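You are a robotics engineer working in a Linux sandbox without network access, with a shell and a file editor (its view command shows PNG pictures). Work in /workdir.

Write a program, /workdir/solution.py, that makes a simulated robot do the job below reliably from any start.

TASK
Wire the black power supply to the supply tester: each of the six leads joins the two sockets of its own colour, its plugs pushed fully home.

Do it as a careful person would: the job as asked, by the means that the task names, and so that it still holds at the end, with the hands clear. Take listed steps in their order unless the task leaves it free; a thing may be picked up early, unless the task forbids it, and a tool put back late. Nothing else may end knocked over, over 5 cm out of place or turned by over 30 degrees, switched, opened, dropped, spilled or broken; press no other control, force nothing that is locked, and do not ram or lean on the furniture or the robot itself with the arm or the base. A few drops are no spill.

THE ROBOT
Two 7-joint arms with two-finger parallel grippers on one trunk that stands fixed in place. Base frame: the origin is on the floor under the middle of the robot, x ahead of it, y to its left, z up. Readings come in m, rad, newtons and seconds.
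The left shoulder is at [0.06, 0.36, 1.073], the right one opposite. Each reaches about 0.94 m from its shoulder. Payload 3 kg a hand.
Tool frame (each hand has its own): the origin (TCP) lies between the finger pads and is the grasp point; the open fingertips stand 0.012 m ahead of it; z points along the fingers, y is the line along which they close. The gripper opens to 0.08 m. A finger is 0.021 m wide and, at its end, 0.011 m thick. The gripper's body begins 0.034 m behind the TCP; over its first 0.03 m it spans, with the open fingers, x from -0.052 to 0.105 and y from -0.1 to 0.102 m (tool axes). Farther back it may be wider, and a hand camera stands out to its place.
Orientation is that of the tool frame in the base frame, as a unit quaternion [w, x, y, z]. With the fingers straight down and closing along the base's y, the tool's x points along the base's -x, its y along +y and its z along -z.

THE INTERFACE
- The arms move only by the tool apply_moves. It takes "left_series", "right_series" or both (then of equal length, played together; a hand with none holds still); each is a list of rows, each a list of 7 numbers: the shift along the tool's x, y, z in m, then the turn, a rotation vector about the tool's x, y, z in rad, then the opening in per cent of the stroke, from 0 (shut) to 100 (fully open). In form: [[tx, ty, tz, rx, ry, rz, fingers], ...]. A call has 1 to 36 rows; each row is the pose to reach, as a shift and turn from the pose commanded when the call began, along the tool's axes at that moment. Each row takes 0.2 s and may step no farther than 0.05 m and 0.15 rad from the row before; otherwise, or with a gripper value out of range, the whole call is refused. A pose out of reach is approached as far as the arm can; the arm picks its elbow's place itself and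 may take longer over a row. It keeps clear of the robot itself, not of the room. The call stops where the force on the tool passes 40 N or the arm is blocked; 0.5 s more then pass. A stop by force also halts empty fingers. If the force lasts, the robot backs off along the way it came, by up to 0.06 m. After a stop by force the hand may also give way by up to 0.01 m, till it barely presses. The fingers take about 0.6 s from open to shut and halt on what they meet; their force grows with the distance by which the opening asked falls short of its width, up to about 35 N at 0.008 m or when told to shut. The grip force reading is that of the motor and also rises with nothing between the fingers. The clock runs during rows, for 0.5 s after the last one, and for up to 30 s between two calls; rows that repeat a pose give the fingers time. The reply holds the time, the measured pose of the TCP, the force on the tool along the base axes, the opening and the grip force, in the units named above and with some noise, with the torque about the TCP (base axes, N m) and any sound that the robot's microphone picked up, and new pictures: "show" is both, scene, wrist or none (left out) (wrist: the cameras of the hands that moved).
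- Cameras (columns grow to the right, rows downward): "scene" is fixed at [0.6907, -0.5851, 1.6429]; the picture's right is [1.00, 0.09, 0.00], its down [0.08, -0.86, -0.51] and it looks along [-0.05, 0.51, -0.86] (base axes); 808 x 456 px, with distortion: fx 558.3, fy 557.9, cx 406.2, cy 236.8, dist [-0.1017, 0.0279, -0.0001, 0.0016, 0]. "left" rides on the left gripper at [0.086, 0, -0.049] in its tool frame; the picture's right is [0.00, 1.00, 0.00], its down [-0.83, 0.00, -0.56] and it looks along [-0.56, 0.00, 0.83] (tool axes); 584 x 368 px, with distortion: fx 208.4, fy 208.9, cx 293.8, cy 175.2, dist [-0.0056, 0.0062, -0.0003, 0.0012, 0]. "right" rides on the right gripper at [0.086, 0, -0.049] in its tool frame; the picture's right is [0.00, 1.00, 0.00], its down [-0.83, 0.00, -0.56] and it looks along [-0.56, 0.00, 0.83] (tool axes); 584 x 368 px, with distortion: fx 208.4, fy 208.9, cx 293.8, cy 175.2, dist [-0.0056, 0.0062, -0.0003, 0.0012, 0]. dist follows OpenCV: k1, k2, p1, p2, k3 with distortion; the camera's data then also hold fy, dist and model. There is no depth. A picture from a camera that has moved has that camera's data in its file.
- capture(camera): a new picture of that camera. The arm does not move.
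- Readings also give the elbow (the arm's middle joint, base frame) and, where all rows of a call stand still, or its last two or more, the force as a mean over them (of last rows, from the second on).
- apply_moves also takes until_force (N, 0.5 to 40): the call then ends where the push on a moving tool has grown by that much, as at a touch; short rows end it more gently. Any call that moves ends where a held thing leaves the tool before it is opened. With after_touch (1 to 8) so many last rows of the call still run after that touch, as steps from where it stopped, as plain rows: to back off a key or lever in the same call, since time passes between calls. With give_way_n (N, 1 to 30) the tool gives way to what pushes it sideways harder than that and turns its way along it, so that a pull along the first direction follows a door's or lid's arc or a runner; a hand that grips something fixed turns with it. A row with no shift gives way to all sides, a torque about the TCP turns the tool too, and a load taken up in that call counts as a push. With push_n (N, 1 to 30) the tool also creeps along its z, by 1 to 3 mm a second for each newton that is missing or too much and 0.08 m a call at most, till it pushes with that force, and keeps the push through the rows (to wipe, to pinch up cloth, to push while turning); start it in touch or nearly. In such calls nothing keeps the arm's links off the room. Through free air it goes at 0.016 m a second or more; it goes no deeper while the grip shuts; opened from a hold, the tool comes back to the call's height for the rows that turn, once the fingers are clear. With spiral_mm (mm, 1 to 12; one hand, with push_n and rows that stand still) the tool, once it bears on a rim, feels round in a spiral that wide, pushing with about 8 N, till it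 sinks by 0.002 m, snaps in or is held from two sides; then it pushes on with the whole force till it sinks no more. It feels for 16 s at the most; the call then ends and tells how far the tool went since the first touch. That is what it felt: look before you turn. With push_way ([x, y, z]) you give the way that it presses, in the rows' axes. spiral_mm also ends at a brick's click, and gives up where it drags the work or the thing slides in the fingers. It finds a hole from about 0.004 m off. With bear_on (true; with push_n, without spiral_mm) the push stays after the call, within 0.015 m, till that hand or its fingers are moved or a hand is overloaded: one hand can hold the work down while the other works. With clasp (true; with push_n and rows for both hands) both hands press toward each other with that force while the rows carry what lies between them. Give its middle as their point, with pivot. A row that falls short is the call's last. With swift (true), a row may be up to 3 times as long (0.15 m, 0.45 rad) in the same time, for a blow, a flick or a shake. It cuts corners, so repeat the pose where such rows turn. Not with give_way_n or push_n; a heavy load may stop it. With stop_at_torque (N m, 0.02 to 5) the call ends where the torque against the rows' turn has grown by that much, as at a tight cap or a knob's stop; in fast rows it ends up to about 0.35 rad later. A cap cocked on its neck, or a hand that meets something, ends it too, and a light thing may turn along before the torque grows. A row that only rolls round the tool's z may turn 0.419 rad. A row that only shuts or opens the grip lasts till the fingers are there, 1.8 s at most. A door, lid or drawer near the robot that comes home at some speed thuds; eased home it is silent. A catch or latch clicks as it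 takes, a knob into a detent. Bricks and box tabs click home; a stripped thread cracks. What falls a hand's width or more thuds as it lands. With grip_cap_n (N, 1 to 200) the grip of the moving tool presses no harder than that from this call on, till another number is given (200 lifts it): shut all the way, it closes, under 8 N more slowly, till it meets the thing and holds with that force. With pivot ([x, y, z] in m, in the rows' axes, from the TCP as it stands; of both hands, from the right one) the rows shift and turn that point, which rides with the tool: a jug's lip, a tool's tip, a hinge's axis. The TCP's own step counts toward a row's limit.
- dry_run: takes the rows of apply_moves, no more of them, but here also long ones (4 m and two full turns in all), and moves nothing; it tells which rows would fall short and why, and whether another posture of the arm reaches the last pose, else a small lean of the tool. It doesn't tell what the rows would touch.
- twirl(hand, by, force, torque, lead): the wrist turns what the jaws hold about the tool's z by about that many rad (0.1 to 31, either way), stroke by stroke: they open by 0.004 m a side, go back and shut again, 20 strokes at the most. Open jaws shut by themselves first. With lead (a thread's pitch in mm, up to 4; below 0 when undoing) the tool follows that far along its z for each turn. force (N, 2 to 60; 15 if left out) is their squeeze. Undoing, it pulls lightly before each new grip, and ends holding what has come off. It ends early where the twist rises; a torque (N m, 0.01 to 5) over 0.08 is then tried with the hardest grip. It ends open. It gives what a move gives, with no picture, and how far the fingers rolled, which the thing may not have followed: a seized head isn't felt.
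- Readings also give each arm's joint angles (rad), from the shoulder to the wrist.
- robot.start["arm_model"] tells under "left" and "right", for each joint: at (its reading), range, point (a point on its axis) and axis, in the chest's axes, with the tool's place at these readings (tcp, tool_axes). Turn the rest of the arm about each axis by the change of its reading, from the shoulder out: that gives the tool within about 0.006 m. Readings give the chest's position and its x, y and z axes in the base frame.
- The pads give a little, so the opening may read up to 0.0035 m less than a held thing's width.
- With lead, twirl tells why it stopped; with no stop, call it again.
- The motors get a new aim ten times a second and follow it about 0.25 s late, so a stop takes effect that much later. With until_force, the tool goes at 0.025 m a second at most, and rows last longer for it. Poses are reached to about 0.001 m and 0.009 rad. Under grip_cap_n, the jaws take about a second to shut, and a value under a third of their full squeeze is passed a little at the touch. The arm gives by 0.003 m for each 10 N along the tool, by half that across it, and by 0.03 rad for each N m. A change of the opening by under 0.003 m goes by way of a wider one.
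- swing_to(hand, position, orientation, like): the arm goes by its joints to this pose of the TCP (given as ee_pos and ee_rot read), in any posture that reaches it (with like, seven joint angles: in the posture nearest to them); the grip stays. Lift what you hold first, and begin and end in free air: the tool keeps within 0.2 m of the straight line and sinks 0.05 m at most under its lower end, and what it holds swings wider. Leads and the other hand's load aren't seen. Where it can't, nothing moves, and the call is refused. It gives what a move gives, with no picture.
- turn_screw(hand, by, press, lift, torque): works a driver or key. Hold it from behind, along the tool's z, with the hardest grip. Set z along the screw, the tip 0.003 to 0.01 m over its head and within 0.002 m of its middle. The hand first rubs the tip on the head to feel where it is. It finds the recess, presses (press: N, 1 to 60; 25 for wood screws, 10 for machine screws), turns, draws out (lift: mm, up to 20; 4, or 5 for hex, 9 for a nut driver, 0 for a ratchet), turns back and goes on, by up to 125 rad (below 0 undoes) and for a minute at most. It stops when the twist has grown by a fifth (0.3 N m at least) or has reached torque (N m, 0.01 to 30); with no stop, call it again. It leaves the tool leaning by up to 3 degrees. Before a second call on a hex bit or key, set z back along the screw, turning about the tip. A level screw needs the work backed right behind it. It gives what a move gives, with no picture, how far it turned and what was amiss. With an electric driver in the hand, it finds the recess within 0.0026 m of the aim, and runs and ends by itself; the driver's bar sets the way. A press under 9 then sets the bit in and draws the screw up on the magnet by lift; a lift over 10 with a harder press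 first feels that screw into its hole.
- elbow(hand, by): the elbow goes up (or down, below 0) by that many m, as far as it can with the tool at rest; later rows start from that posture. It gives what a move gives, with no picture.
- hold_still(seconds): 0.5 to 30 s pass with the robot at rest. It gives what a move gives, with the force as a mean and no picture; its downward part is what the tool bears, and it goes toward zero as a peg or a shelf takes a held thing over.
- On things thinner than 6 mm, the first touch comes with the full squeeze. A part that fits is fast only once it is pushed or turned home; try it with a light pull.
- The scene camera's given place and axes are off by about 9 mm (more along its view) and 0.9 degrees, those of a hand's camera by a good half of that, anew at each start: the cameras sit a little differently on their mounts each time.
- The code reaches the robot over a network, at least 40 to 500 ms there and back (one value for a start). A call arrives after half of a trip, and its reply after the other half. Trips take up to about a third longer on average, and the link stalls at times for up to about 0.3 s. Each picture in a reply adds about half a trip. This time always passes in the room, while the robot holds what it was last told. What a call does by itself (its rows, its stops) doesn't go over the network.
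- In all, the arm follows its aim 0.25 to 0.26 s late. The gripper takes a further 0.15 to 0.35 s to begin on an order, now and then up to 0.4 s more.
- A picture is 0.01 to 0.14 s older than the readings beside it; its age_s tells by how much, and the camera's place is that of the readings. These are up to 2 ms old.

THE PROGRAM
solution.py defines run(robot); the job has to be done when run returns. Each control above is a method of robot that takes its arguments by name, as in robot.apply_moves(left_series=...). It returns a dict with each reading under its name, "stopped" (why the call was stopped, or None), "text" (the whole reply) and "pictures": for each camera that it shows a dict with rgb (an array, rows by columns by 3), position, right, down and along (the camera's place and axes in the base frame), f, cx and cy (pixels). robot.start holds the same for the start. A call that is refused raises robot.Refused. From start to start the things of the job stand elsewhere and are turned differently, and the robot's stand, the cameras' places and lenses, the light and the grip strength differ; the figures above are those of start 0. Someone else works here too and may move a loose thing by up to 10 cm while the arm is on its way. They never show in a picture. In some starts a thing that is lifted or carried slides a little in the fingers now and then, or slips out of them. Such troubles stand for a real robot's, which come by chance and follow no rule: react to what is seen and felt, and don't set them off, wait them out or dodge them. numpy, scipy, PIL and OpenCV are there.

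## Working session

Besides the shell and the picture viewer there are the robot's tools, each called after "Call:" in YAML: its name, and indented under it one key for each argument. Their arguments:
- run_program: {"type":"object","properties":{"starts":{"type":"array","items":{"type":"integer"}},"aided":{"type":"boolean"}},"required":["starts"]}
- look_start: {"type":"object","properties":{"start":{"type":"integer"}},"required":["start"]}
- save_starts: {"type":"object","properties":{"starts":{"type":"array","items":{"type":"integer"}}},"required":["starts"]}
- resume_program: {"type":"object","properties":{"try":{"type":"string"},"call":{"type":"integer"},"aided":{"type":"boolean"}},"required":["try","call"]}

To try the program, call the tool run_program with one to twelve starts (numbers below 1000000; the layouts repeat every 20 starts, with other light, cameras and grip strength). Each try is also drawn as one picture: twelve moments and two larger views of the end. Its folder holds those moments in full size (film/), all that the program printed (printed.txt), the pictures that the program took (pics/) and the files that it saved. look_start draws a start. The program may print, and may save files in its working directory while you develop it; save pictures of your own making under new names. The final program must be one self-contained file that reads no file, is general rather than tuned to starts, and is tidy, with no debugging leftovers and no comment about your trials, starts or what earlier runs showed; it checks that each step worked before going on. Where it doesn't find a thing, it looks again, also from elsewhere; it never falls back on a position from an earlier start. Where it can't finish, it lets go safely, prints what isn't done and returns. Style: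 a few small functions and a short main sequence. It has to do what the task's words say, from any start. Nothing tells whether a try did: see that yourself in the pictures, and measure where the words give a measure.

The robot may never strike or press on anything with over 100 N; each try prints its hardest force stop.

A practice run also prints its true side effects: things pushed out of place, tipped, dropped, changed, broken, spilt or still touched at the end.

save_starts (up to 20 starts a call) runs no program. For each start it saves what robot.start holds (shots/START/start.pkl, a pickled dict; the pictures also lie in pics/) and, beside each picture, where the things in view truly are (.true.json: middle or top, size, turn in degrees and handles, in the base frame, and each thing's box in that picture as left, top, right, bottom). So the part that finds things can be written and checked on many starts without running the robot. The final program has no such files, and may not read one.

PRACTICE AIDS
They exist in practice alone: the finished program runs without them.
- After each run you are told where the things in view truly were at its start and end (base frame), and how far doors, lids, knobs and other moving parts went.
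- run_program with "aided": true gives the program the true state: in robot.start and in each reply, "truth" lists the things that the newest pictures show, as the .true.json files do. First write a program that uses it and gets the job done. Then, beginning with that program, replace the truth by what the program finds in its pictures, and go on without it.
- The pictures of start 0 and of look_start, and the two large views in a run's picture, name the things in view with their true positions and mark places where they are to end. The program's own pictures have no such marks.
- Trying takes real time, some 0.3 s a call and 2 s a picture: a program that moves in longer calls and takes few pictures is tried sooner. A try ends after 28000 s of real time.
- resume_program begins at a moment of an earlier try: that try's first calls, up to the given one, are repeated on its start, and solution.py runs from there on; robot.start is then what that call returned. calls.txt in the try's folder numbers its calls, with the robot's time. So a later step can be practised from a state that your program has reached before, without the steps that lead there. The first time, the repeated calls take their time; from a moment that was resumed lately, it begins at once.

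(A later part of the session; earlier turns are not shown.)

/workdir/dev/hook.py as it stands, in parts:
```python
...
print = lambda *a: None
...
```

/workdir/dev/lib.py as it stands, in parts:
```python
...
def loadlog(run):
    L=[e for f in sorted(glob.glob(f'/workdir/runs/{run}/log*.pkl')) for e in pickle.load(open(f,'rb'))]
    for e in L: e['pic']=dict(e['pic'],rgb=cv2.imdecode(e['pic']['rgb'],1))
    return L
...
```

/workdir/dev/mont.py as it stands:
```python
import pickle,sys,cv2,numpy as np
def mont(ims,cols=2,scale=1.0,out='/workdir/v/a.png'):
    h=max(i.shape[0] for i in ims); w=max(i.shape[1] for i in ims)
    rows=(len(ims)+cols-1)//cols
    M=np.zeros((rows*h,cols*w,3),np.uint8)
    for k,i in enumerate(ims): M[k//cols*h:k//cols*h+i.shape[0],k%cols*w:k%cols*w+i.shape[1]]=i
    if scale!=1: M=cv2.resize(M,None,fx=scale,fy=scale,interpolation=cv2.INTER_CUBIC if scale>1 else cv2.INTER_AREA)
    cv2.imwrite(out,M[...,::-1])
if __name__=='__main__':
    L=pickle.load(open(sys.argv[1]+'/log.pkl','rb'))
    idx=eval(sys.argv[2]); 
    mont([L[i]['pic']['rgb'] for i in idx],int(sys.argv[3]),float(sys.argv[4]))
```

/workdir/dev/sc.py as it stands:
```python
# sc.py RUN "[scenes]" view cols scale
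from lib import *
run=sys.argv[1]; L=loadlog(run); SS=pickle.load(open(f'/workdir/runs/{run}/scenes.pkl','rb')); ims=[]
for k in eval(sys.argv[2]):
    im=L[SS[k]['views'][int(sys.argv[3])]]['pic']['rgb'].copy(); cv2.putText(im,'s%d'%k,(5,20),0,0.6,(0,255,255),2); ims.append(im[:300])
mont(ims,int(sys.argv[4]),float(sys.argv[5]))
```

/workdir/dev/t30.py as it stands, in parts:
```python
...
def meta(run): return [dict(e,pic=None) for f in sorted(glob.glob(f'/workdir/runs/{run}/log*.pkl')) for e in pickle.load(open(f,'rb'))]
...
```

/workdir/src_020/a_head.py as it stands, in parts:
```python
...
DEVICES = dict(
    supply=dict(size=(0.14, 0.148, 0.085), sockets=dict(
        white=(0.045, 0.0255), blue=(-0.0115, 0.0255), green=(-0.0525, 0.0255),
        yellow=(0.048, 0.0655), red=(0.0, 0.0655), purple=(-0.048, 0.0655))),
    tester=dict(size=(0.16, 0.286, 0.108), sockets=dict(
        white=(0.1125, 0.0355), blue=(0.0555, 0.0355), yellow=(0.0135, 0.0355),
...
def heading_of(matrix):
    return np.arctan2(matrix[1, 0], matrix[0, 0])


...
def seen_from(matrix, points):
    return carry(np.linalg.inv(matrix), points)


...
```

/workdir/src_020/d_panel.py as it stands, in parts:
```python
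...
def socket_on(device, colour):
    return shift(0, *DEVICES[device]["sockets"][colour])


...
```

View /workdir/v/a.png

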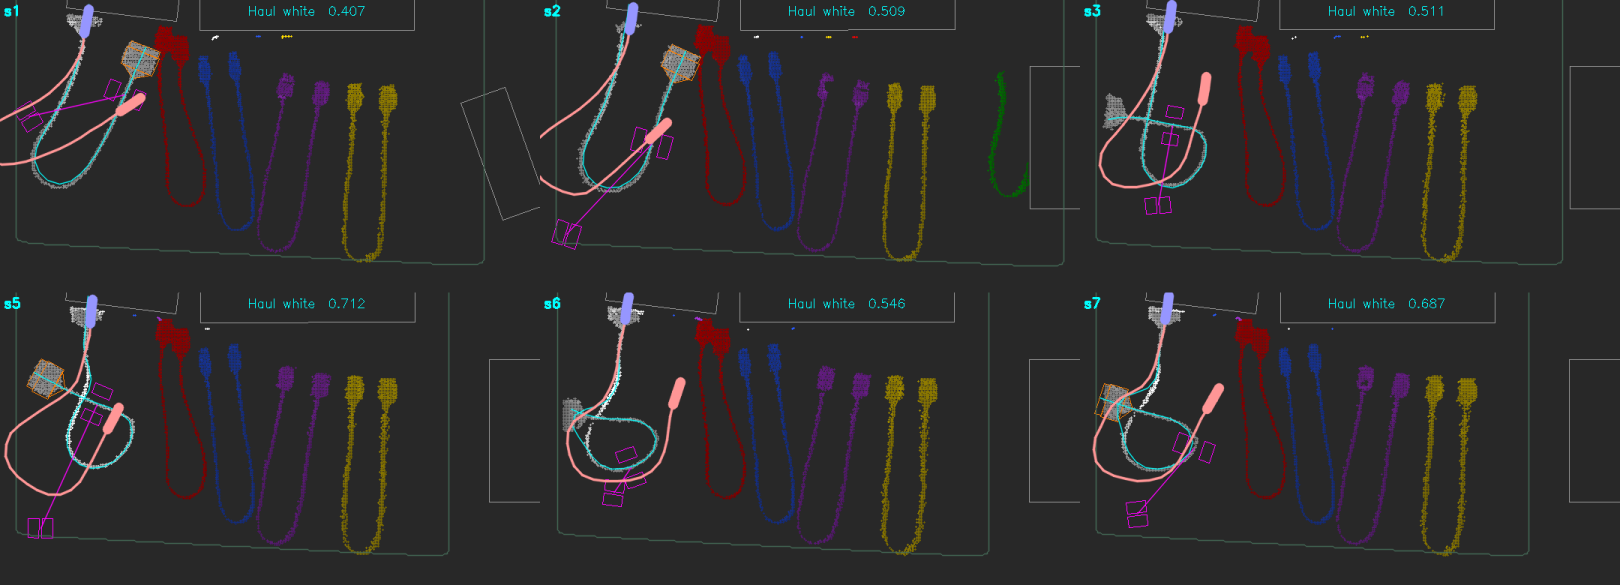

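```bash
cd /workdir/dev; ./s 021_start59 130 | sed -n '12,60p'; python3 sc.py 021_start59 "[14,15,17,18,24,26,28,31,33]" 4 3 0.9
```

```text
s13 v96] SKEWS {'sb': .0, 'sg': .0, 'sw': .0, 'tb': .8, 'tg': 1.2, 'tw': .0}
s14 v101] HAUL yellow 13 .883 [-.181 -.123 .428] to [-.176 -.152 -.31 ] lift .012
s15 v107] PICK yellow tester .685 [-.086 -.164 -.082] 30 .0 via [-.13 .32] OK [-.002 -.000 -.001
s17 v119] PICK yellow supply .377 [-.119 -.038 -1.188] 30 .0 via [-.11 .275]
s17 v120] SETBACK the fingers closed to .014 m on the yellow plug
s18 v125] PICK yellow supply .297 [-.12 -.052 -1.244] 30 .0 via [-.11 .275]
s18 v126] SETBACK the fingers closed to .014 m on the yellow plug
s19 v131] PICK yellow supply .404 [-.122 -.053 -1.285] 35 .0 via [-.11 .274]
s19 v132] SETBACK the fingers closed to .014 m on the yellow plug
s20 v137] PICK yellow supply .657 [-.125 -.059 -1.376] 30 .0 via [-.11 .274]
s20 v138] SETBACK the fingers closed to .014 m on the yellow plug
s21 v143] PICK yellow supply .330 [-.132 -.065 -1.417] 35 .0 via [-.11 .275]
s21 v144] SETBACK the yellow plug is not where it was
s22 v149] PICK yellow supply .637 [-.131 -.062 -1.407] 30 .0 via [-.11 .274]
s22 v150] SETBACK the fingers closed to .014 m on the yellow plug
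s23 v155] PICK yellow supply .637 [-.137 -.065 -1.461] 40 .0 via [-.11 .274]
s23 v156] SETBACK the fingers closed to .014 m on the yellow plug
s24 v161] HAUL yellow 10 .847 [-.15 -. -1.293] to [-.254 -.184 .144] lift .012
s25 v167] PICK yellow supply .150 [-.214 -.216 -1.047] 30 .0 via [-.11 .274]
s25 v168] SETBACK the fingers closed to .021 m on the yellow plug
s26 v173] HAUL yellow 7 .355 [-.238 -.169 -.941] to [-.164 -.119 -.576] lift .012
s27 v179] SETBACK no good way shows to get at the purple lead
s28 v184] HAUL purple 23 1.097 [-.218 -.102 .307] to [-.211 -.241 .656] lift .012
s29 v190] HAUL purple 29 .658 [-.234 -.195 -.638] to [-.26 -.242 -.408] lift .012
s30 v196] PICK purple supply .541 [-.137 -.059 .866] 30 .0 via [-.13 -.12] OK [-.001 -.000 .000
s32 v208] HAUL purple 13 .309 [-.139 -.013 -.799] to [-.247 .03 -1.464] lift .012
s33 v214] PICK purple tester .000 [-.234 -.071 -1.786] 40 .0 via [-.1 -.113] OK [ .000 -.001 .000
s34 v221] HAUL red 21 .556 [-.221 .11 .6 ] to [-.216 -.205 1.543] lift .012
s36 v232] HAUL red 8 .462 [-.203 -.101 1.425] to [-.172 -.134 1.073] lift .012
s37 v238] PICK red tester .256 [-.148 -.086 1.085] 30 .0 via [-.1 -.08] OK [ .000 -.000 -.000
s38 v245] PICK red supply .001 [-.191 .097 1.287] 30 .0 via [-.105 .228] OK [ .001 -.000 .000
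s39 v252] SETBACK no good way shows to get at the yellow lead
s40 v257] SETBACK no good way shows to get at the yellow lead
s41 v262] HAUL yellow 33 1.647 [-.101 .148 .9 ] to [-.177 -.048 .368] lift .069
s43 v273] HAUL yellow 8 .718 [-.2 .008 -1.815] to [-.246 -.114 -.494] lift .012
s44 v279] PICK yellow supply .203 [-.166 -.101 -.222] 30 .0 via [-.108 .277]
s44 v281] pushed False [-.004 .001 .002
s44 v281] pushed False [-.002 .000 .002
s44 v282] SETBACK the supply's sockets cannot be made out
s44 v282] CRASH limit
s44 v282] cpu 676.634
```

View /workdir/v/a.png

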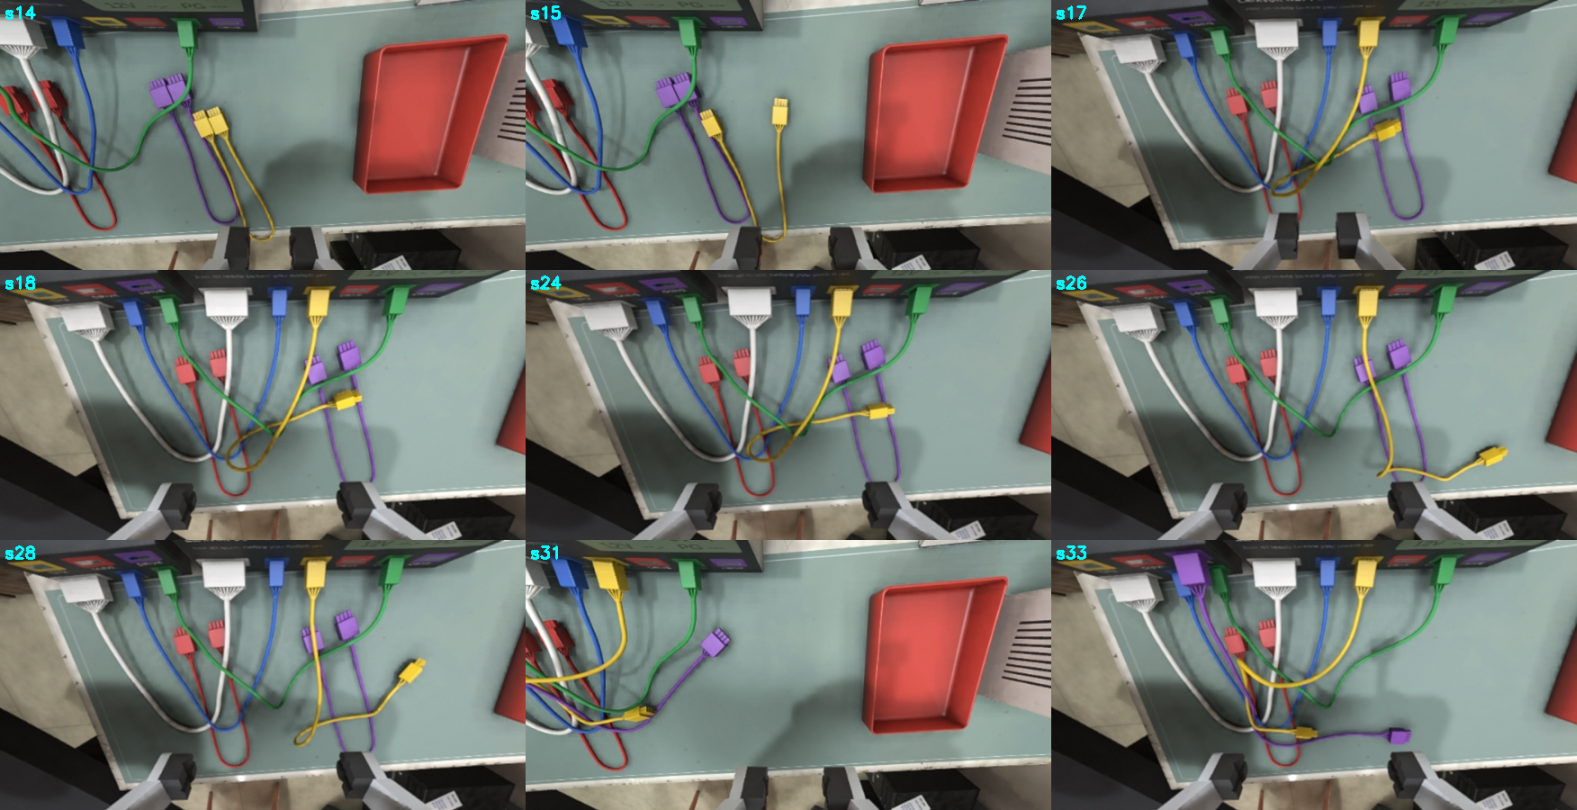

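```bash
cd /workdir/dev; ./s 021_start45 130 | sed -n '12,70p'; python3 sc.py 021_start45 "[13,16,20,22,24,27,28,30,33,35,37,39]" 4 3 0.9
```

```text
s13 v96] HAUL yellow 21 .443 [-.227 -.125 -.001] to [-.25 -.264 .204] lift .012
s14 v102] HAUL yellow 27 .625 [-.307 -.201 .674] to [-.276 .255 -.771] lift .012
s16 v113] HAUL yellow 25 .376 [-.312 .223 -1.245] to [-.267 .029 -1.581] lift .016
s18 v124] HAUL yellow 21 .409 [-.186 .028 -.764] to [-.242 -.108 -.92 ] lift .024
s20 v135] PICK yellow tester .269 [-.129 -.209 -.752] 30 .0 via [-.1 -.16] OK [-.001 -. -.000
s22 v147] PICK yellow supply .364 [-.164 -.234 -1.482] 30 .0 via [-.111 .286] OK [-.002 .000 .001
s23 v154] SETBACK no good way shows to get at the purple lead
s24 v159] HAUL purple 29 1.194 [-.209 .175 1.231] to [-.302 .117 -.176] lift .02
s25 v165] HAUL purple 25 .458 [-.246 .169 -1.731] to [-.266 -.249 -.444] lift .014
s27 v176] HAUL purple 12 .370 [-.202 .045 .121] to [-.168 -.025 -1.076] lift .028
s28 v182] PICK purple supply .085 [-.105 -.082 -.722] 30 .0 via [-.1 .24]
s28 v184] pushed False [-.004 -.006 -.000
s28 v184] pushed False [-.002 -.004 -.002
s28 v184] SETBACK stop row 1 (right hand): the force on the tool changed by as much as was asked; the commanded pose now lies on t
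s30 v194] PICK purple tester .509 [-.185 -.044 -1.367] 40 .0 via [-.19 -.2 ] OK [ .003 -.001 -.000
s31 v201] SETBACK no good way shows to get at the purple lead
s32 v206] SETBACK no good way shows to get at the purple lead
s33 v211] HAUL purple 7 .973 [-.086 .181 .57 ] to [-.244 -.051 .915] lift .052
s35 v222] PICK purple supply .002 [-.207 -.011 .687] 30 .0 via [-.128 .19 ]
s35 v224] pushed False [ .021 -.004 .000
s35 v224] pushed False [ .022 -.004 .000
s35 v224] SETBACK stop row 1 (right hand): the force on the tool changed by as much as was asked; the commanded pose now lies on t
s37 v234] SETBACK no good way shows to get at the purple lead
s38 v239] HAUL purple 13 1.515 [-.091 .178 .164] to [-.237 -.109 .361] lift .061
s38 v240] hauled False [ .8 2. -.2] .004
s39 v245] HAUL red 19 .627 [-.251 .156 -.138] to [-.272 -.266 -.399] lift .012
s41 v256] HAUL red 11 .522 [-.229 -.05 1.122] to [-.288 .104 1.099] lift .022
s43 v267] PICK red tester .058 [-.251 .171 1.2 ] 30 .0 via [-.1 .16]
s43 v268] CRASH limit
s43 v268] cpu 633.471
```

View /workdir/v/a.png

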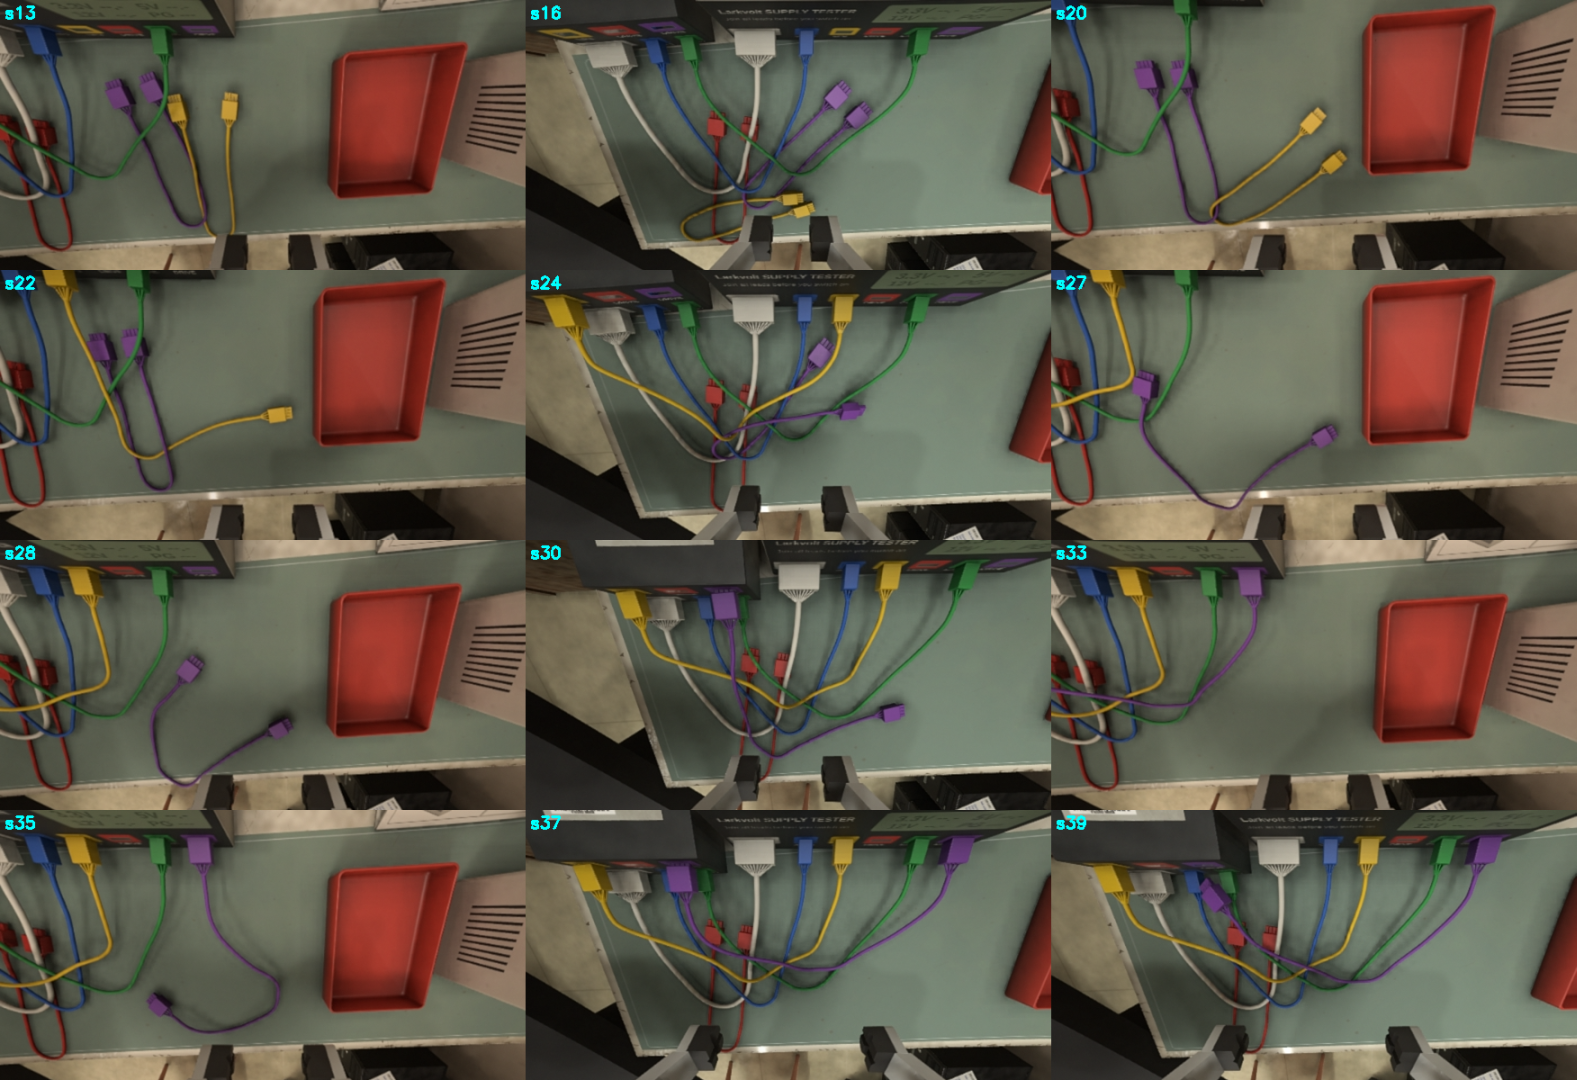

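```bash
cd /workdir/dev; awk '/SCENE 28 /,/SCENE 29 /' ../runs/021_start45/notes.txt | grep -v "grips\|plug \|solid" | cut -c1-210 | sed -n 3,22p; echo; awk '/SCENE 35 /,/SCENE 36 /' ../runs/021_start45/notes.txt | grep -v "grips\|plug \|solid" | cut -c1-210 | sed -n 3,22p
```

```text
[725 2006 v182] travel right True 0.0022 [ 0.3  0.5 -0.3  2.2 -1.  -0.1 -2. ]
[725 2006 v182] PICK purple supply 0.0853 [-0.105 -0.082 -0.722] 30 0.0 via [-0.1   0.24]
[732 2021 v183] pinch 0.0327 True [ 0.0012  0.0004 -0.0001] 0.757 [ 0.3  0.  -0.3]
[733 2023 v183]   width 0.0228 0.023
[736 2045 v184] sight [ 0.   0.9 -0.6] 0.0228
[736 2045 v184] hold 0.7963 [ 0.5 -0.2  0.5] [-0.  -1.3  0.4] err [-25.2   0.   -1.6] 180 tilt 79
[736 2045 v184] track supply 53 [0.0009 0.0003 0.0013]
[741 2057 v184] ready [-0.0136 -0.0008  0.0011  0.0025  0.0016 -0.0012] [-0.4  0.2 -0.5]
[742 2076 v184] pushed False [-0.0043 -0.0069 -0.0002 -0.0106  0.0003 -0.0039] [ -4.5 -10.9   8.5]
[743 2077 v184]    apply_moves None stopped in row 2 (right hand): the force on the tool passed its limit at 40 N (the readings are from after the []
[743 2077 v184] pushed False [-0.0028 -0.0043 -0.0024 -0.0127  0.0021  0.0067] [-3.4 -1.8  1.1] again
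[746 2081 v184]    apply_moves None stopped in row 1 (right hand): the force on the tool changed by as much as was asked; the commanded pose now l []
[747 2083 v184]    apply_moves None stopped in row 1 (right hand): the force on the tool changed by as much as was asked; the commanded pose now l []
[748 2084 v184]    apply_moves None stopped in row 1 (right hand): the force on the tool changed by as much as was asked; the commanded pose now l []
[749 2086 v184]    apply_moves None stopped in row 1 (right hand): the force on the tool changed by as much as was asked; the commanded pose now l []
[753 2093 v184] SETBACK the right arm was stopped: stopped in row 1 (right hand): the force on the tool changed by as much as was asked; the commanded pose now lies on the row's line, as far along as the tool g
[759 2112 v184] travel left True 0.0012 [ 0.6  0.3  0.3  2.  -0.5  0.9 -1.3]
[769 2128 v189] SURVEY 0.0295 0.15 1.0 left
[769 2128 v189] track supply 46 [-0.0245 -0.0074 -0.0549]
[769 2128 v189] track tester 35 [-0.0004 -0.      0.001 ]

[893 2477 v222] travel right False 0.002 [ 0.9  0.4 -0.9  2.3  1.2  0.9  0.8]
[893 2477 v222] PICK purple supply 0.0026 [-0.207 -0.011  0.687] 30 0.0 via [-0.128  0.19 ]
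[900 2491 v223] pinch 0.035 True [ 0.0001 -0.0014 -0.0012] 0.7574 [-0.4  0.7 -0.6]
[901 2493 v223]   width 0.0228 0.023
[904 2510 v224] sight [ 0.3 -0.7 -0.2] 0.0228
[904 2510 v224] hold 0.9107 [ 0.3 -0.7 -0.9] [-0.1 -2.8  0.2] err [-25.3  -0.1  -0.3] 180 tilt 84
[904 2510 v224] track supply 55 [0.0003 0.0006 0.0015]
[909 2522 v224] ready [-0.0127 -0.0003  0.      0.0041 -0.0002  0.0042] [-1.  -0.1 -0.7]
[910 2528 v224]    apply_moves None stopped in row 4 (right hand): it sank and bears again, or is held from two sides; the commanded pose is now t ['the right tool went since the first touch: [0.0245, 0.0175, 0
[910 2528 v224] pushed False [ 0.0211 -0.0042  0.0009 -0.0189  0.0425 -0.0056] [-1.  -2.5 -0.1]
[911 2530 v224]    apply_moves None stopped in row 2 (right hand): the force on the tool passed its limit at 40 N (the readings are from after the []
[911 2530 v224] pushed False [ 0.0228 -0.0044  0.0004 -0.0153  0.0494 -0.0008] [ 0.3 -1.3 -1.1] again
[914 2533 v224]    apply_moves None stopped in row 1 (right hand): the force on the tool changed by as much as was asked; the commanded pose now l []
[915 2535 v224]    apply_moves None stopped in row 1 (right hand): the force on the tool changed by as much as was asked; the commanded pose now l []
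[916 2536 v224]    apply_moves None stopped in row 1 (right hand): the force on the tool changed by as much as was asked; the commanded pose now l []
[917 2538 v224]    apply_moves None stopped in row 1 (right hand): the force on the tool changed by as much as was asked; the commanded pose now l []
[921 2544 v224] SETBACK the right arm was stopped: stopped in row 1 (right hand): the force on the tool changed by as much as was asked; the commanded pose now lies on the row's line, as far along as the tool g
[923 2550 v224] travel right False 0.0058 [ 1.2  0.4 -1.   2.2  0.8  0.6  2. ]
[933 2566 v229] SURVEY -0.0017 -0.1 1.0 right
[933 2566 v229] track supply 45 [-0.0017 -0.0063  0.0144]
```

```bash
cd /workdir/dev; cat t30.py | head -30; python3 - <<'E'
from t30 import *
run='021_start45'; L=meta(run); SS=pickle.load(open(f'/workdir/runs/{run}/scenes.pkl','rb'))
for k in (27,28,29,30,31,32,33,35,36,37,38,39):
    S=SS[k]; T=L[S['views'][1]]['truth']
    out=[]
    for d in DEVICES:
        for c in ('purple','yellow'):
            so=S['panels'][d]@socket_on(d,c)
            for t in T:
                if t['name']==c+' plug':
                    p=seen_from(so,t['centre'])
                    if np.linalg.norm(p)<0.03: out.append((d[0]+c[0],((p+(0.0125,0,0))*1000).round(1).tolist(),round(t['yaw']+90-np.degrees(heading_of(so))),t['tilt']))
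    print(k,out)
E
awk '/SCENE 30 /,/SCENE 31 /' ../runs/021_start45/notes.txt | grep "hold\|ready\|pushed\|apply" | cut -c1-200; cat x_latch.py | head -40
```

```text
# true seat errors (mm along, across, up; yaw; pitch) of the seated plugs: last scene, or every change with -a
from lib import *
def meta(run): return [dict(e,pic=None) for f in sorted(glob.glob(f'/workdir/runs/{run}/log*.pkl')) for e in pickle.load(open(f,'rb'))]
def errors(L,S):
    out={}
    for d,c in sorted(S['filled']):
        so=S['panels'][d]@socket_on(d,c); P=[t for i in S['views'][::-1] for t in L[i]['truth'] or [] if t['name']==c+' plug']
        if not P: continue
        t=min(P,key=lambda t:np.linalg.norm(t['centre']-so[:3,3])); e=seen_from(so,t['centre'])*1000
        if np.abs(e).max()<30: out[d[0]+c[0]]=np.array([e[0]+12.5,e[1],e[2],(t['yaw']+90-np.degrees(heading_of(so))+90)%180-90,t['tilt']-90])
    return out
if __name__=='__main__':
  for run in [a for a in sys.argv[1:] if a[0]!='-']:
    L=meta(run); SS=pickle.load(open(f'/workdir/runs/{run}/scenes.pkl','rb')); last={}
    if '-a' in sys.argv:
        for k,S in enumerate(SS):
            E=errors(L,S)
            for n,e in E.items():
                if n in last and (abs(e[3]-last[n][3])>2.5 or abs(e[4]-last[n][4])>2.5):
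                    m=SS[k-1].get('move') or {}; print(' ',run[4:],k-1,m.get('kind'),m.get('end',[''])[0],m.get('device',''),n,last[n].round(1),'->',e.round(1))
            last.update(E)
    else: print(run[9:],' '.join('%s %.1f y%.0f t%.0f|'%(n,e[0],e[3],e[4]) for n,e in errors(L,SS[-1]).items()))
27 [('sy', [-1.5, -0.2, -0.3], 4, 90), ('ty', [-1.1, 0.7, -0.3], 0, 90)]
28 [('sy', [-1.7, -0.5, -0.3], 4, 90), ('ty', [-1.1, 0.4, -0.3], 0, 90)]
29 [('sp', [-3.7, -1.5, -0.3], 183, 89), ('sy', [-1.0, -1.8, -0.3], 4, 90), ('ty', [-0.6, 0.5, -0.3], 0, 90)]
30 [('sp', [-3.5, -1.6, -0.3], 183, 89), ('sy', [-0.8, -1.9, -0.3], 4, 90), ('ty', [-0.6, 0.5, -0.3], 0, 90)]
31 [('sp', [-3.7, -3.1, -0.3], 191, 89), ('sy', [-1.2, -2.0, -0.3], 4, 91), ('tp', [-1.3, -0.5, -0.3], 180, 90), ('ty', [-0.4, -0.5, -0.3], 0, 90)]
32 [('sp', [-3.3, -2.6, -0.3], 191, 89), ('sy', [-0.7, -1.5, -0.3], 4, 91), ('tp', [-1.2, 0.5, -0.3], 180, 90), ('ty', [-0.2, 0.5, -0.3], 0, 90)]
33 [('sp', [-4.0, -1.8, -0.3], 191, 89), ('sy', [-1.7, -0.6, -0.3], 4, 91), ('tp', [-1.8, 0.1, -0.3], 180, 90), ('ty', [-0.8, 0.2, -0.3], 0, 90)]
35 [('sy', [-1.7, -0.3, -0.3], 4, 91), ('tp', [-1.5, 0.3, -0.3], 180, 90), ('ty', [-0.9, 0.3, -0.3], 0, 90)]
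36 [('sp', [-4.0, 0.9, 0.7], 180, 87), ('sy', [-2.1, -0.2, -0.3], 4, 91), ('tp', [-1.8, 0.0, -0.3], 180, 90), ('ty', [-0.7, 0.1, -0.3], 0, 91)]
37 [('sp', [-3.6, -0.2, 0.7], 180, 87), ('sy', [-1.5, -1.3, -0.3], 4, 91), ('tp', [-1.2, -0.1, -0.3], 180, 90), ('ty', [-0.3, -0.0, -0.3], 0, 91)]
38 [('sp', [-3.4, -0.7, 0.7], 180, 87), ('sy', [-1.1, -1.8, -0.3], 4, 91), ('tp', [-0.9, -0.5, -0.3], 180, 90), ('ty', [-0.0, -0.5, -0.3], 0, 91)]
39 [('sy', [-0.7, -1.6, -0.3], 4, 91), ('tp', [-0.9, -0.6, -0.3], 180, 90), ('ty', [-0.0, -0.5, -0.3], 0, 91)]
[796 2224 v196] hold 0.7576 [-0.  -0.1 -4.7] [-0.1  3.1  1.1] err [-24.9   0.9  -1.3] 179 tilt 83
[801 2237 v196] ready [-0.0127 -0.0007 -0.0013 -0.0009 -0.0038 -0.0005] [ 0.   0.  -0.2]
[802 2242 v196]    apply_moves snap stopped in row 4 (right hand): it sank and bears again, or is held from two sides; the commanded pose is now t ['the right tool went since the first touch: [0.0096,
[802 2242 v196] pushed True [ 0.0033 -0.0014 -0.0002  0.0021  0.0315  0.0021] [3.2 0.6 0. ]

def state(arm, bench, tag):
    arm.go(arm.aim, show="both")
    out=[]
    for d,c in sorted(bench.filled):
        so=bench.socket(d,c); P=[t for t in NOW['truth'] if t['name']==c+' plug']
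        if not P: continue
        t=min(P,key=lambda t:np.linalg.norm(t['centre']-so[:3,3])); e=seen_from(so,t['centre'])*1000
        out.append('%s%s %.1f,%.1f,%.1f y%.0f t%.0f'%(d[0],c[0],e[0]+12.5,e[1],e[2],(t['yaw']+90-np.degrees(heading_of(so))+180)%360-180,t['tilt']-90))
    note('STATE',tag,' | '.join(out))
def reseat(crew,d,c):
    bench=crew.bench; so=bench.socket(d,c); tool=so@shift(-.002,.002*(c=='white' and d=='tester'))@grip_on(30)
    arm=crew.approach([raised(tool,bench.height+CARRY),tool])
    w=pinch(arm,tool,WIDTH[c]+.017,.004); state(arm,bench,'gripped %.4f'%w)
    l=push(arm,so,24 if c=='white' else 18); note('REPUSH',d,c,l,vector_of(between(tool,arm.pose)),arm.reading('ft_force')@so[:3,:3])
    state(arm,bench,'pushed')
    if not l:
        arm.move(pose(0.008*so[:3,0])@arm.aim,stride=.002,rest=5); note('AGAIN',arm.reply.get('heard'),vector_of(between(tool,arm.pose)),arm.reading('ft_force')@so[:3,:3]); state(arm,bench,'again')
        arm.move(pose(-0.002*so[:3,0])@arm.pose)
    v=[t for t in NOW['truth'] if t['name']=='blue plug']
    release(arm,.003,raised(pose(-.008*so[:3,0])@arm.aim,bench.height+SAFE)); state(arm,bench,'after')
def press(crew,d,c,back,depths):
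    bench=crew.bench; so=bench.socket(d,c); tool=so@shift(-back,0,.016)@lean(30)@shift(z=-.004)
    arm=crew.approach([raised(tool,bench.height+CARRY),tool]); arm.grip(0); arm.go(shift(z=.01)@tool)
    for z in depths:
        arm.move(shift(z=-z)@tool,stride=.004,rest=3); f=arm.reading('ft_force')@so[:3,:3]
        state(arm,bench,'down %s %.3f %s'%(c,z,f.round(1)))
        arm.move(shift(z=.012)@tool,rest=3); state(arm,bench,'   up')
    arm.move(raised(arm.aim,bench.height+SAFE))
def run(robot):
    crew=Crew.__new__(Crew); crew.arms=[Arm(robot,s) for s in ('left','right')]
    crew.bench=bench=Bench(None); bench.panels=PANELS; bench.filled=FILLED
    for a in crew.arms: a.calibrated=True; a.mount[:]={'right': [-0.0043, 0.0045, -0.0168, -0.0019, -0.0026, -0.0024], 'left': [0.0034, 0.0018, 0.0015, 0.0017, -0.0034, -0.0096]}[a.side]
    crew.active=min(crew.arms,key=lambda a:a.pose[2,3])
    state(crew.active,bench,'begin')
    for d,c in (('tester','white'),('supply','white'),('tester','blue')):
        bench.track(crew.approach([sighting_pose(bench,bench.socket(d,c))]).look(),d)
        if c=='blue': press(crew,'tester','blue',.036,(.012,))
        so=bench.socket(d,c); tool=so@shift(-.002*(d=='tester'),.002*(c=='white' and d=='tester'))@grip_on(30)
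        arm=crew.approach([raised(tool,bench.height+CARRY),tool])
```

```bash
cd /workdir/runs; for f in */notes.txt; do awk -v f=${f%/*} '/PICK/{p=$5" "$6} /\] hold /{fl=($0 ~ /\] -?1[5-8][0-9] tilt/)} /pushed/&&fl{s=$0; sub(/.*pushed/,"",s); print f,p,substr(s,1,40)}' $f; done | head -40; ls | wc -l; ls -d 020* | head -3; grep -c . 020_start36/notes.txt
```

```text
009_start5 yellow supply  False [-0.0055  0.0006 -0.0025 -0.0016 
011_start0 blue supply  True [-0.0013 -0.0004  0.0006 -0.0033  
011_start0 blue tester  True [-0.      0.0012  0.0004 -0.0026  
019_start5 purple tester  True [ 0.0024 -0.0016  0.0003  0.0028  
021_start45 purple supply  False [-0.0043 -0.0069 -0.0002 -0.0106 
021_start45 purple supply  False [-0.0028 -0.0043 -0.0024 -0.0127 
021_start45 purple tester  True [ 0.0033 -0.0014 -0.0002  0.0021  
021_start45 purple supply  False [ 0.0211 -0.0042  0.0009 -0.0189 
021_start45 purple supply  False [ 0.0228 -0.0044  0.0004 -0.0153 
021_start59 yellow supply  False [-0.0042  0.001   0.0027  0.0104 
021_start59 yellow supply  False [-0.0028  0.0007  0.0024  0.0084 
71
020_start20
020_start24
020_start25grep: 020_start36/notes.txt: No such file or directory
```

```bash
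cd /workdir/runs; for f in 01[1-9]*/notes.txt 02*/notes.txt; do awk -v f=${f%/*} '/PICK/{p=$5" "$6" g"$(NF-5)} /\] hold /{h=$0; sub(/.*err/,"",h)} /pushed False/{s=$0; sub(/.*pushed/,"",s); print f,p,h,substr(s,1,32), ($0~/again/)?"again":""}' $f; done | cut -c1-130| head -40; grep -h "hold .*\] -\?1[5-8][0-9] tilt" 011_start0/notes.txt 019_start5/notes.txt | cut -c1-140; cd ../dev; python3 - <<'E'
from lib import *
L=loadlog('021_start45'); ims=[]
for i in (183,184,196,223,224,136,137,148,149):
    e=L[i]; im=e['pic']['rgb']; ims.append(im[150:300,217:367])
mont(ims,5,2.2)
E
```

```text
011_start13 green supply gsupply [331 635 v85] hold 0.7857 [-0.4  0.2 -5.4] [ 0.1  1.6 -0.1]   False [-0.0046 -0.0019  0.001   
011_start16 green supply gsupply [439 870 v111] hold 0.7547 [-0.8 -0.2 -2.6] [-0.1  0.5 -0.3]   False [-0.005   0.0011  0.0014  
011_start16 green supply gsupply [448 901 v112] hold 0.7593 [-0.5 -0.  -1.2] [-0.  -1.5 -0.5]   False [-0.0038  0.0018  0.0012  
011_start16 green supply gsupply [448 901 v112] hold 0.7593 [-0.5 -0.  -1.2] [-0.  -1.5 -0.5]   False [-0.0037  0.0018  0.0013  ag
011_start7 yellow supply gsupply  [-1.7  0.2  1.5] -0 tilt 91  False [-0.0094  0.0079 -0.0076  
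017_start0 green tester g-1.233] [445 1143 v102] hold 0.907 [-2.  -0.1 -5.4] [ 0.  1. -0.]   False [-0.0034 -0.     -0.0027  
017_start0 green tester g-1.233] [445 1143 v102] hold 0.907 [-2.  -0.1 -5.4] [ 0.  1. -0.]   False [-0.0034 -0.0001 -0.0026  again
017_start0 green tester g-1.233] [456 1174 v103] hold 0.8537 [-0.2 -0.5 -1.2] [-0.   1.9  0.2]   False [-0.0044  0.0008 -0.0026  
017_start0 green tester g-1.233] [456 1174 v103] hold 0.8537 [-0.2 -0.5 -1.2] [-0.   1.9  0.2]   False [-0.0044  0.0008 -0.0026  a
017_start5 purple tester g]  [-1.9  0.5  6.5] 1 tilt 132  False [-0.0057 -0.0013  0.0042  
017_start5 purple tester g]  [-1.9  0.5  6.5] 1 tilt 132  False [-0.0018 -0.0025  0.0045  again
017_start5 purple tester g]  [-3.2 -0.1 17.8] 1 tilt 131  False [-0.0053 -0.0008  0.0045  
017_start5 purple tester g]  [-3.2 -0.1 17.8] 1 tilt 131  False [-0.0011 -0.0024  0.0047  again
017_start5 purple tester g1.135]  [-2.  -0.1 -2.3] 1 tilt 109  False [-0.006  -0.0004 -0.0039  
017_start5 purple tester g1.135]  [-2.  -0.1 -2.3] 1 tilt 109  False [-0.0017 -0.0015 -0.004   again
017_start5 purple tester g1.135]  [-1.6  0.3  2.5] -0 tilt 110  False [-0.0003 -0.0016  0.002   
017_start5 purple tester g1.135]  [-1.6  0.3  2.5] -0 tilt 110  False [ 0.0019 -0.0024  0.0019  again
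017_start5 purple tester g]  [-1.2  0.1 -2.9] -0 tilt 113  False [-0.0063 -0.0007 -0.003   
017_start5 purple tester g]  [-1.2  0.1 -2.9] -0 tilt 113  False [-0.0053 -0.001  -0.0029  again
017_start5 purple tester g]  [-1.4 -0.2  4.8] -0 tilt 113  False [-0.0049 -0.0007  0.004   
017_start5 purple tester g]  [-1.4 -0.2  4.8] -0 tilt 113  False [-0.0041 -0.001   0.0041  again
017_start5 purple tester g0.537]  [ 0.  -0.2 -3.4] -1 tilt 105  False [-0.0066 -0.0003 -0.0053  
017_start5 purple tester g0.537]  [-1.8 -0.6  1.2] -0 tilt 106  False [-0.005  -0.0007  0.0031  
017_start5 purple tester g0.537]  [-1.8 -0.6  1.2] -0 tilt 106  False [-0.0032 -0.0013  0.0007  again
017_start6 blue supply g-1.218]  [-1.6  0.4 -0.5] 1 tilt 81  False [-0.0045  0.0009  0.0012  
017_start6 red tester g1.555]  [ 0.9 -0.6 -1. ] 0 tilt 81  False [-0.0035 -0.0002  0.0021  
017_start6 red tester g1.555]  [ 0.9 -0.6 -1. ] 0 tilt 81  False [ 0.0001 -0.0012  0.002   again
017_start6 red tester g1.555]  [ 1.2 -0.7 -0.9] -0 tilt 80  False [-0.003  -0.0003  0.0022  
017_start6 red tester g1.555]  [ 1.2 -0.7 -0.9] -0 tilt 80  False [ 0.0012 -0.0018  0.0019  again
019_start5 blue tester g-1.214]  [-2.   0.  -1.1] 1 tilt 79  False [-0.0055  0.0007  0.0026  
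019_start5 blue tester g-1.214]  [-2.   0.  -1.1] 1 tilt 79  False [-0.0052  0.0008  0.0026  again
019_start5 blue tester g-1.214]  [-1.5 -0.5 -1.3] -0 tilt 79  False [-0.0052 -0.0001  0.0019  
019_start5 blue tester g-1.214]  [-1.5 -0.5 -1.3] -0 tilt 79  False [-0.0051 -0.0001  0.0021  again
019_start5 blue tester g-1.069]  [-0.6 -0.2 -3.6] 0 tilt 69  False [-0.0054  0.0012  0.0036  
019_start5 blue tester g-1.069]  [-0.6 -0.2 -3.6] 0 tilt 69  False [-0.0051  0.001   0.0036  again
019_start5 blue tester g-1.069]  [-0.5 -0.  -3.3] -0 tilt 69  False [-0.0074  0.0005  0.0036  
019_start5 blue tester g-0.894]  [-0.9  0.5 -1.7] 1 tilt 76  False [-0.0056  0.0006  0.0031  
019_start5 blue tester g-0.894]  [-0.9  0.5 -1.7] 1 tilt 76  False [-0.0052  0.0005  0.0031  again
019_start5 blue tester g-0.894]  [-0.7 -0.3 -1.5] 0 tilt 76  False [-0.0051  0.0009  0.0029  
019_start5 blue tester g-0.894]  [-0.7 -0.3 -1.5] 0 tilt 76  False [-0.0049  0.0008  0.003   again
[252 646 v63] hold 0.7759 [ 0.6 -0.4 -1.4] [-0.1 -1.5  0.9] err [-23.8   0.4  -1.3] 179 tilt 85
[286 727 v70] hold 0.8519 [-0.8 -0.7 -2.5] [-0.1 -1.4  0.6] err [-26.1   0.    0.2] -179 tilt 92
[602 1546 v127] hold 0.9091 [ 1.2  0.5 -0.3] [ -0.1 -11.4  -0.1] err [-22.6   0.1   1.5] -180 tilt 93
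```

View /workdir/v/a.png

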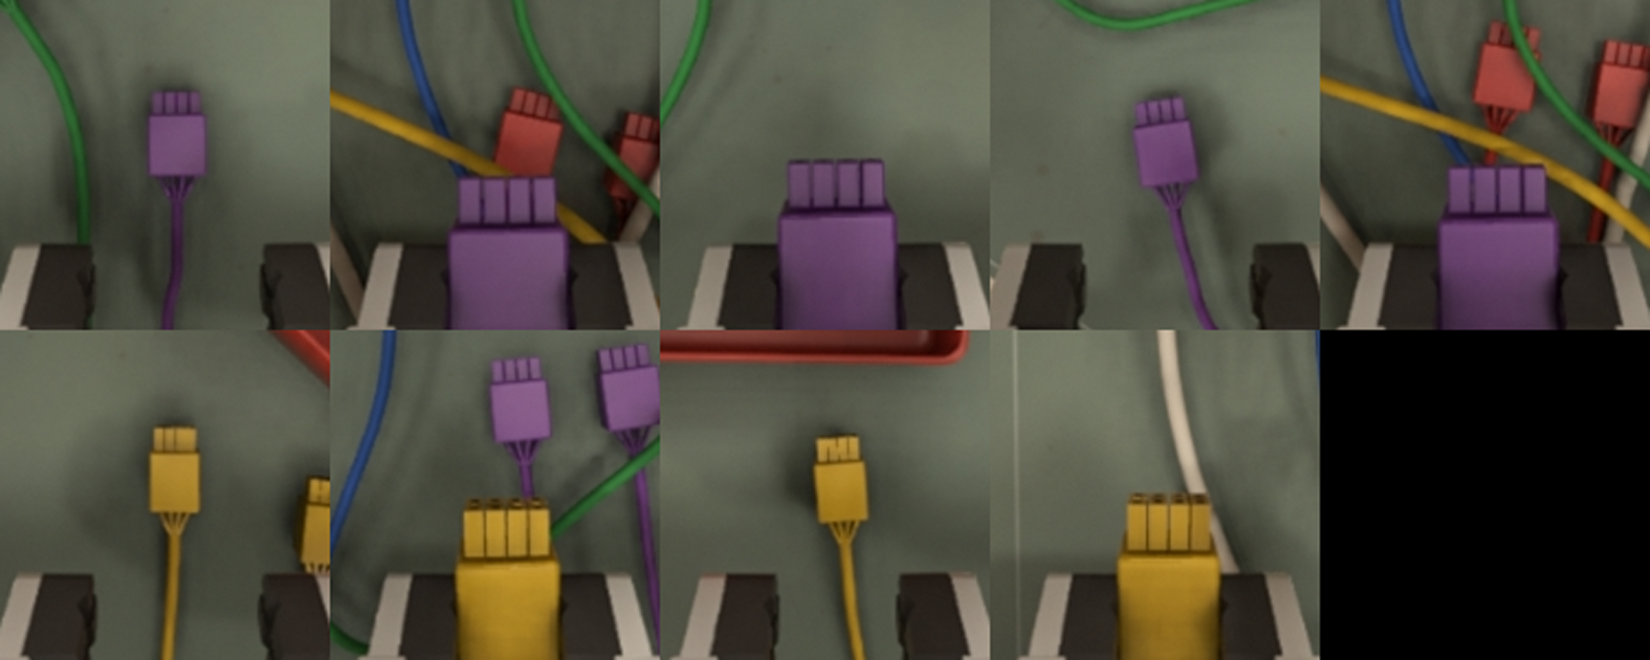

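```bash
cd /workdir/dev; for s in 3 5 7 8 22 26 30; do awk "/SCENE $s /,/SCENE $((s+1)) /" ../runs/021_start53/notes.txt | grep "ENDS\|grips 30\|grips 40" | cut -c1-130 | head -3; done; awk '/SCENE 44 /,/CRASH/' ../runs/021_start59/notes.txt | grep "hold\|ready\|pushed\|apply\|track\|pinch\|width" | cut -c1-170;  python3 sc.py 021_start53 "[8,10,22,26,30,39]" 1 3 0.9
```

```text
[132 332 v36] ENDS white [(True, False, [-0.121, 0.373], '..................................................')]
[191 452 v48] ENDS white [(True, True, [-0.066, 0.364], '..................................................')]
[191 452 v48]   grips 30 [0.0375 0.0375] 0.021 0.021 True 0.0082
[191 452 v48]   grips 40 [0.0375 0.0375] 0.021 0.021 True 0.0085
[247 572 v60] ENDS white [(True, True, [-0.101, 0.384], '..................................................')]
[247 572 v60]   grips 30 [0.0375 0.0098] 0.021 0.021 True 0.0178
[247 572 v60]   grips 40 [0.0375 0.0092] 0.021 0.021 True 0.0187
[275 633 v66] ENDS white [(True, True, [-0.06, 0.326], '..................................................')]
[275 633 v66]   grips 30 [0.0375 0.0064] -0.0101 -0.0126 False 0.022
[275 633 v66]   grips 40 [0.0375 0.0064] -0.0101 -0.0126 False 0.0275
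[646 1514 v153] ENDS white [(True, True, [-0.07, 0.313], '..................................................')]
[646 1514 v153]   grips 30 [0.0375 0.0062] -0.0103 -0.0128 False 0.0198
[646 1514 v153]   grips 40 [0.0375 0.0062] -0.0103 -0.0128 False 0.025
[732 1718 v175] ENDS white [(True, True, [-0.136, 0.361], '..................................................')]
[732 1718 v175]   grips 30 [0.0375 0.0063] -0.0102 -0.0102 True 0.0199
[732 1718 v175]   grips 40 [0.0375 0.0063] -0.0102 -0.0102 True 0.0198
[813 1919 v197] ENDS white [(True, True, [-0.135, 0.348], '..................................................')]
[813 1919 v197]   grips 30 [0.0075 0.009 ] -0.009 -0.0115 True 0.0277
[813 1919 v197]   grips 40 [0.0075 0.009 ] -0.009 -0.0115 True 0.029
[1180 2911 v280] pinch 0.032 True [-0.0005  0.0007 -0.    ] 0.7556 [ 0.6  0.  -0.4]
[1181 2913 v280]   width 0.0189 0.02
[1184 2935 v281] hold 0.8113 [-1.3  0.3  0.4] [-0.   0.5 -0.1] err [-24.   -0.2  -2.9] 180 tilt 76
[1184 2935 v281] track supply 38 [-0.0003  0.0003  0.0017]
[1187 2944 v281] ready [-0.0133  0.0001 -0.0001 -0.0023 -0.0011 -0.0016] [-0.7  0.1 -0.2]
[1188 2956 v281]    apply_moves None stopped in row 4 (right hand): it sank and bears again, or is held from two sides; the commanded pose is now t ['the right tool went 
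[1188 2956 v281] pushed False [-0.0042  0.001   0.0027  0.0104  0.0348 -0.0272] [-1.1 -1.6  0.6]
[1189 2957 v281] pushed False [-0.0028  0.0007  0.0024  0.0084  0.0466 -0.0266] [-22.5 -20.    4.7] again
[1193 2965 v282] hold 0.8846 [-1.3  0.9  0.5] [-0.4  1.1  0.2] err [-24.6   0.   -2.7] -180 tilt 77
[1193 2965 v282] track supply 11 [-0.0127  0.0007 -0.1288]
```

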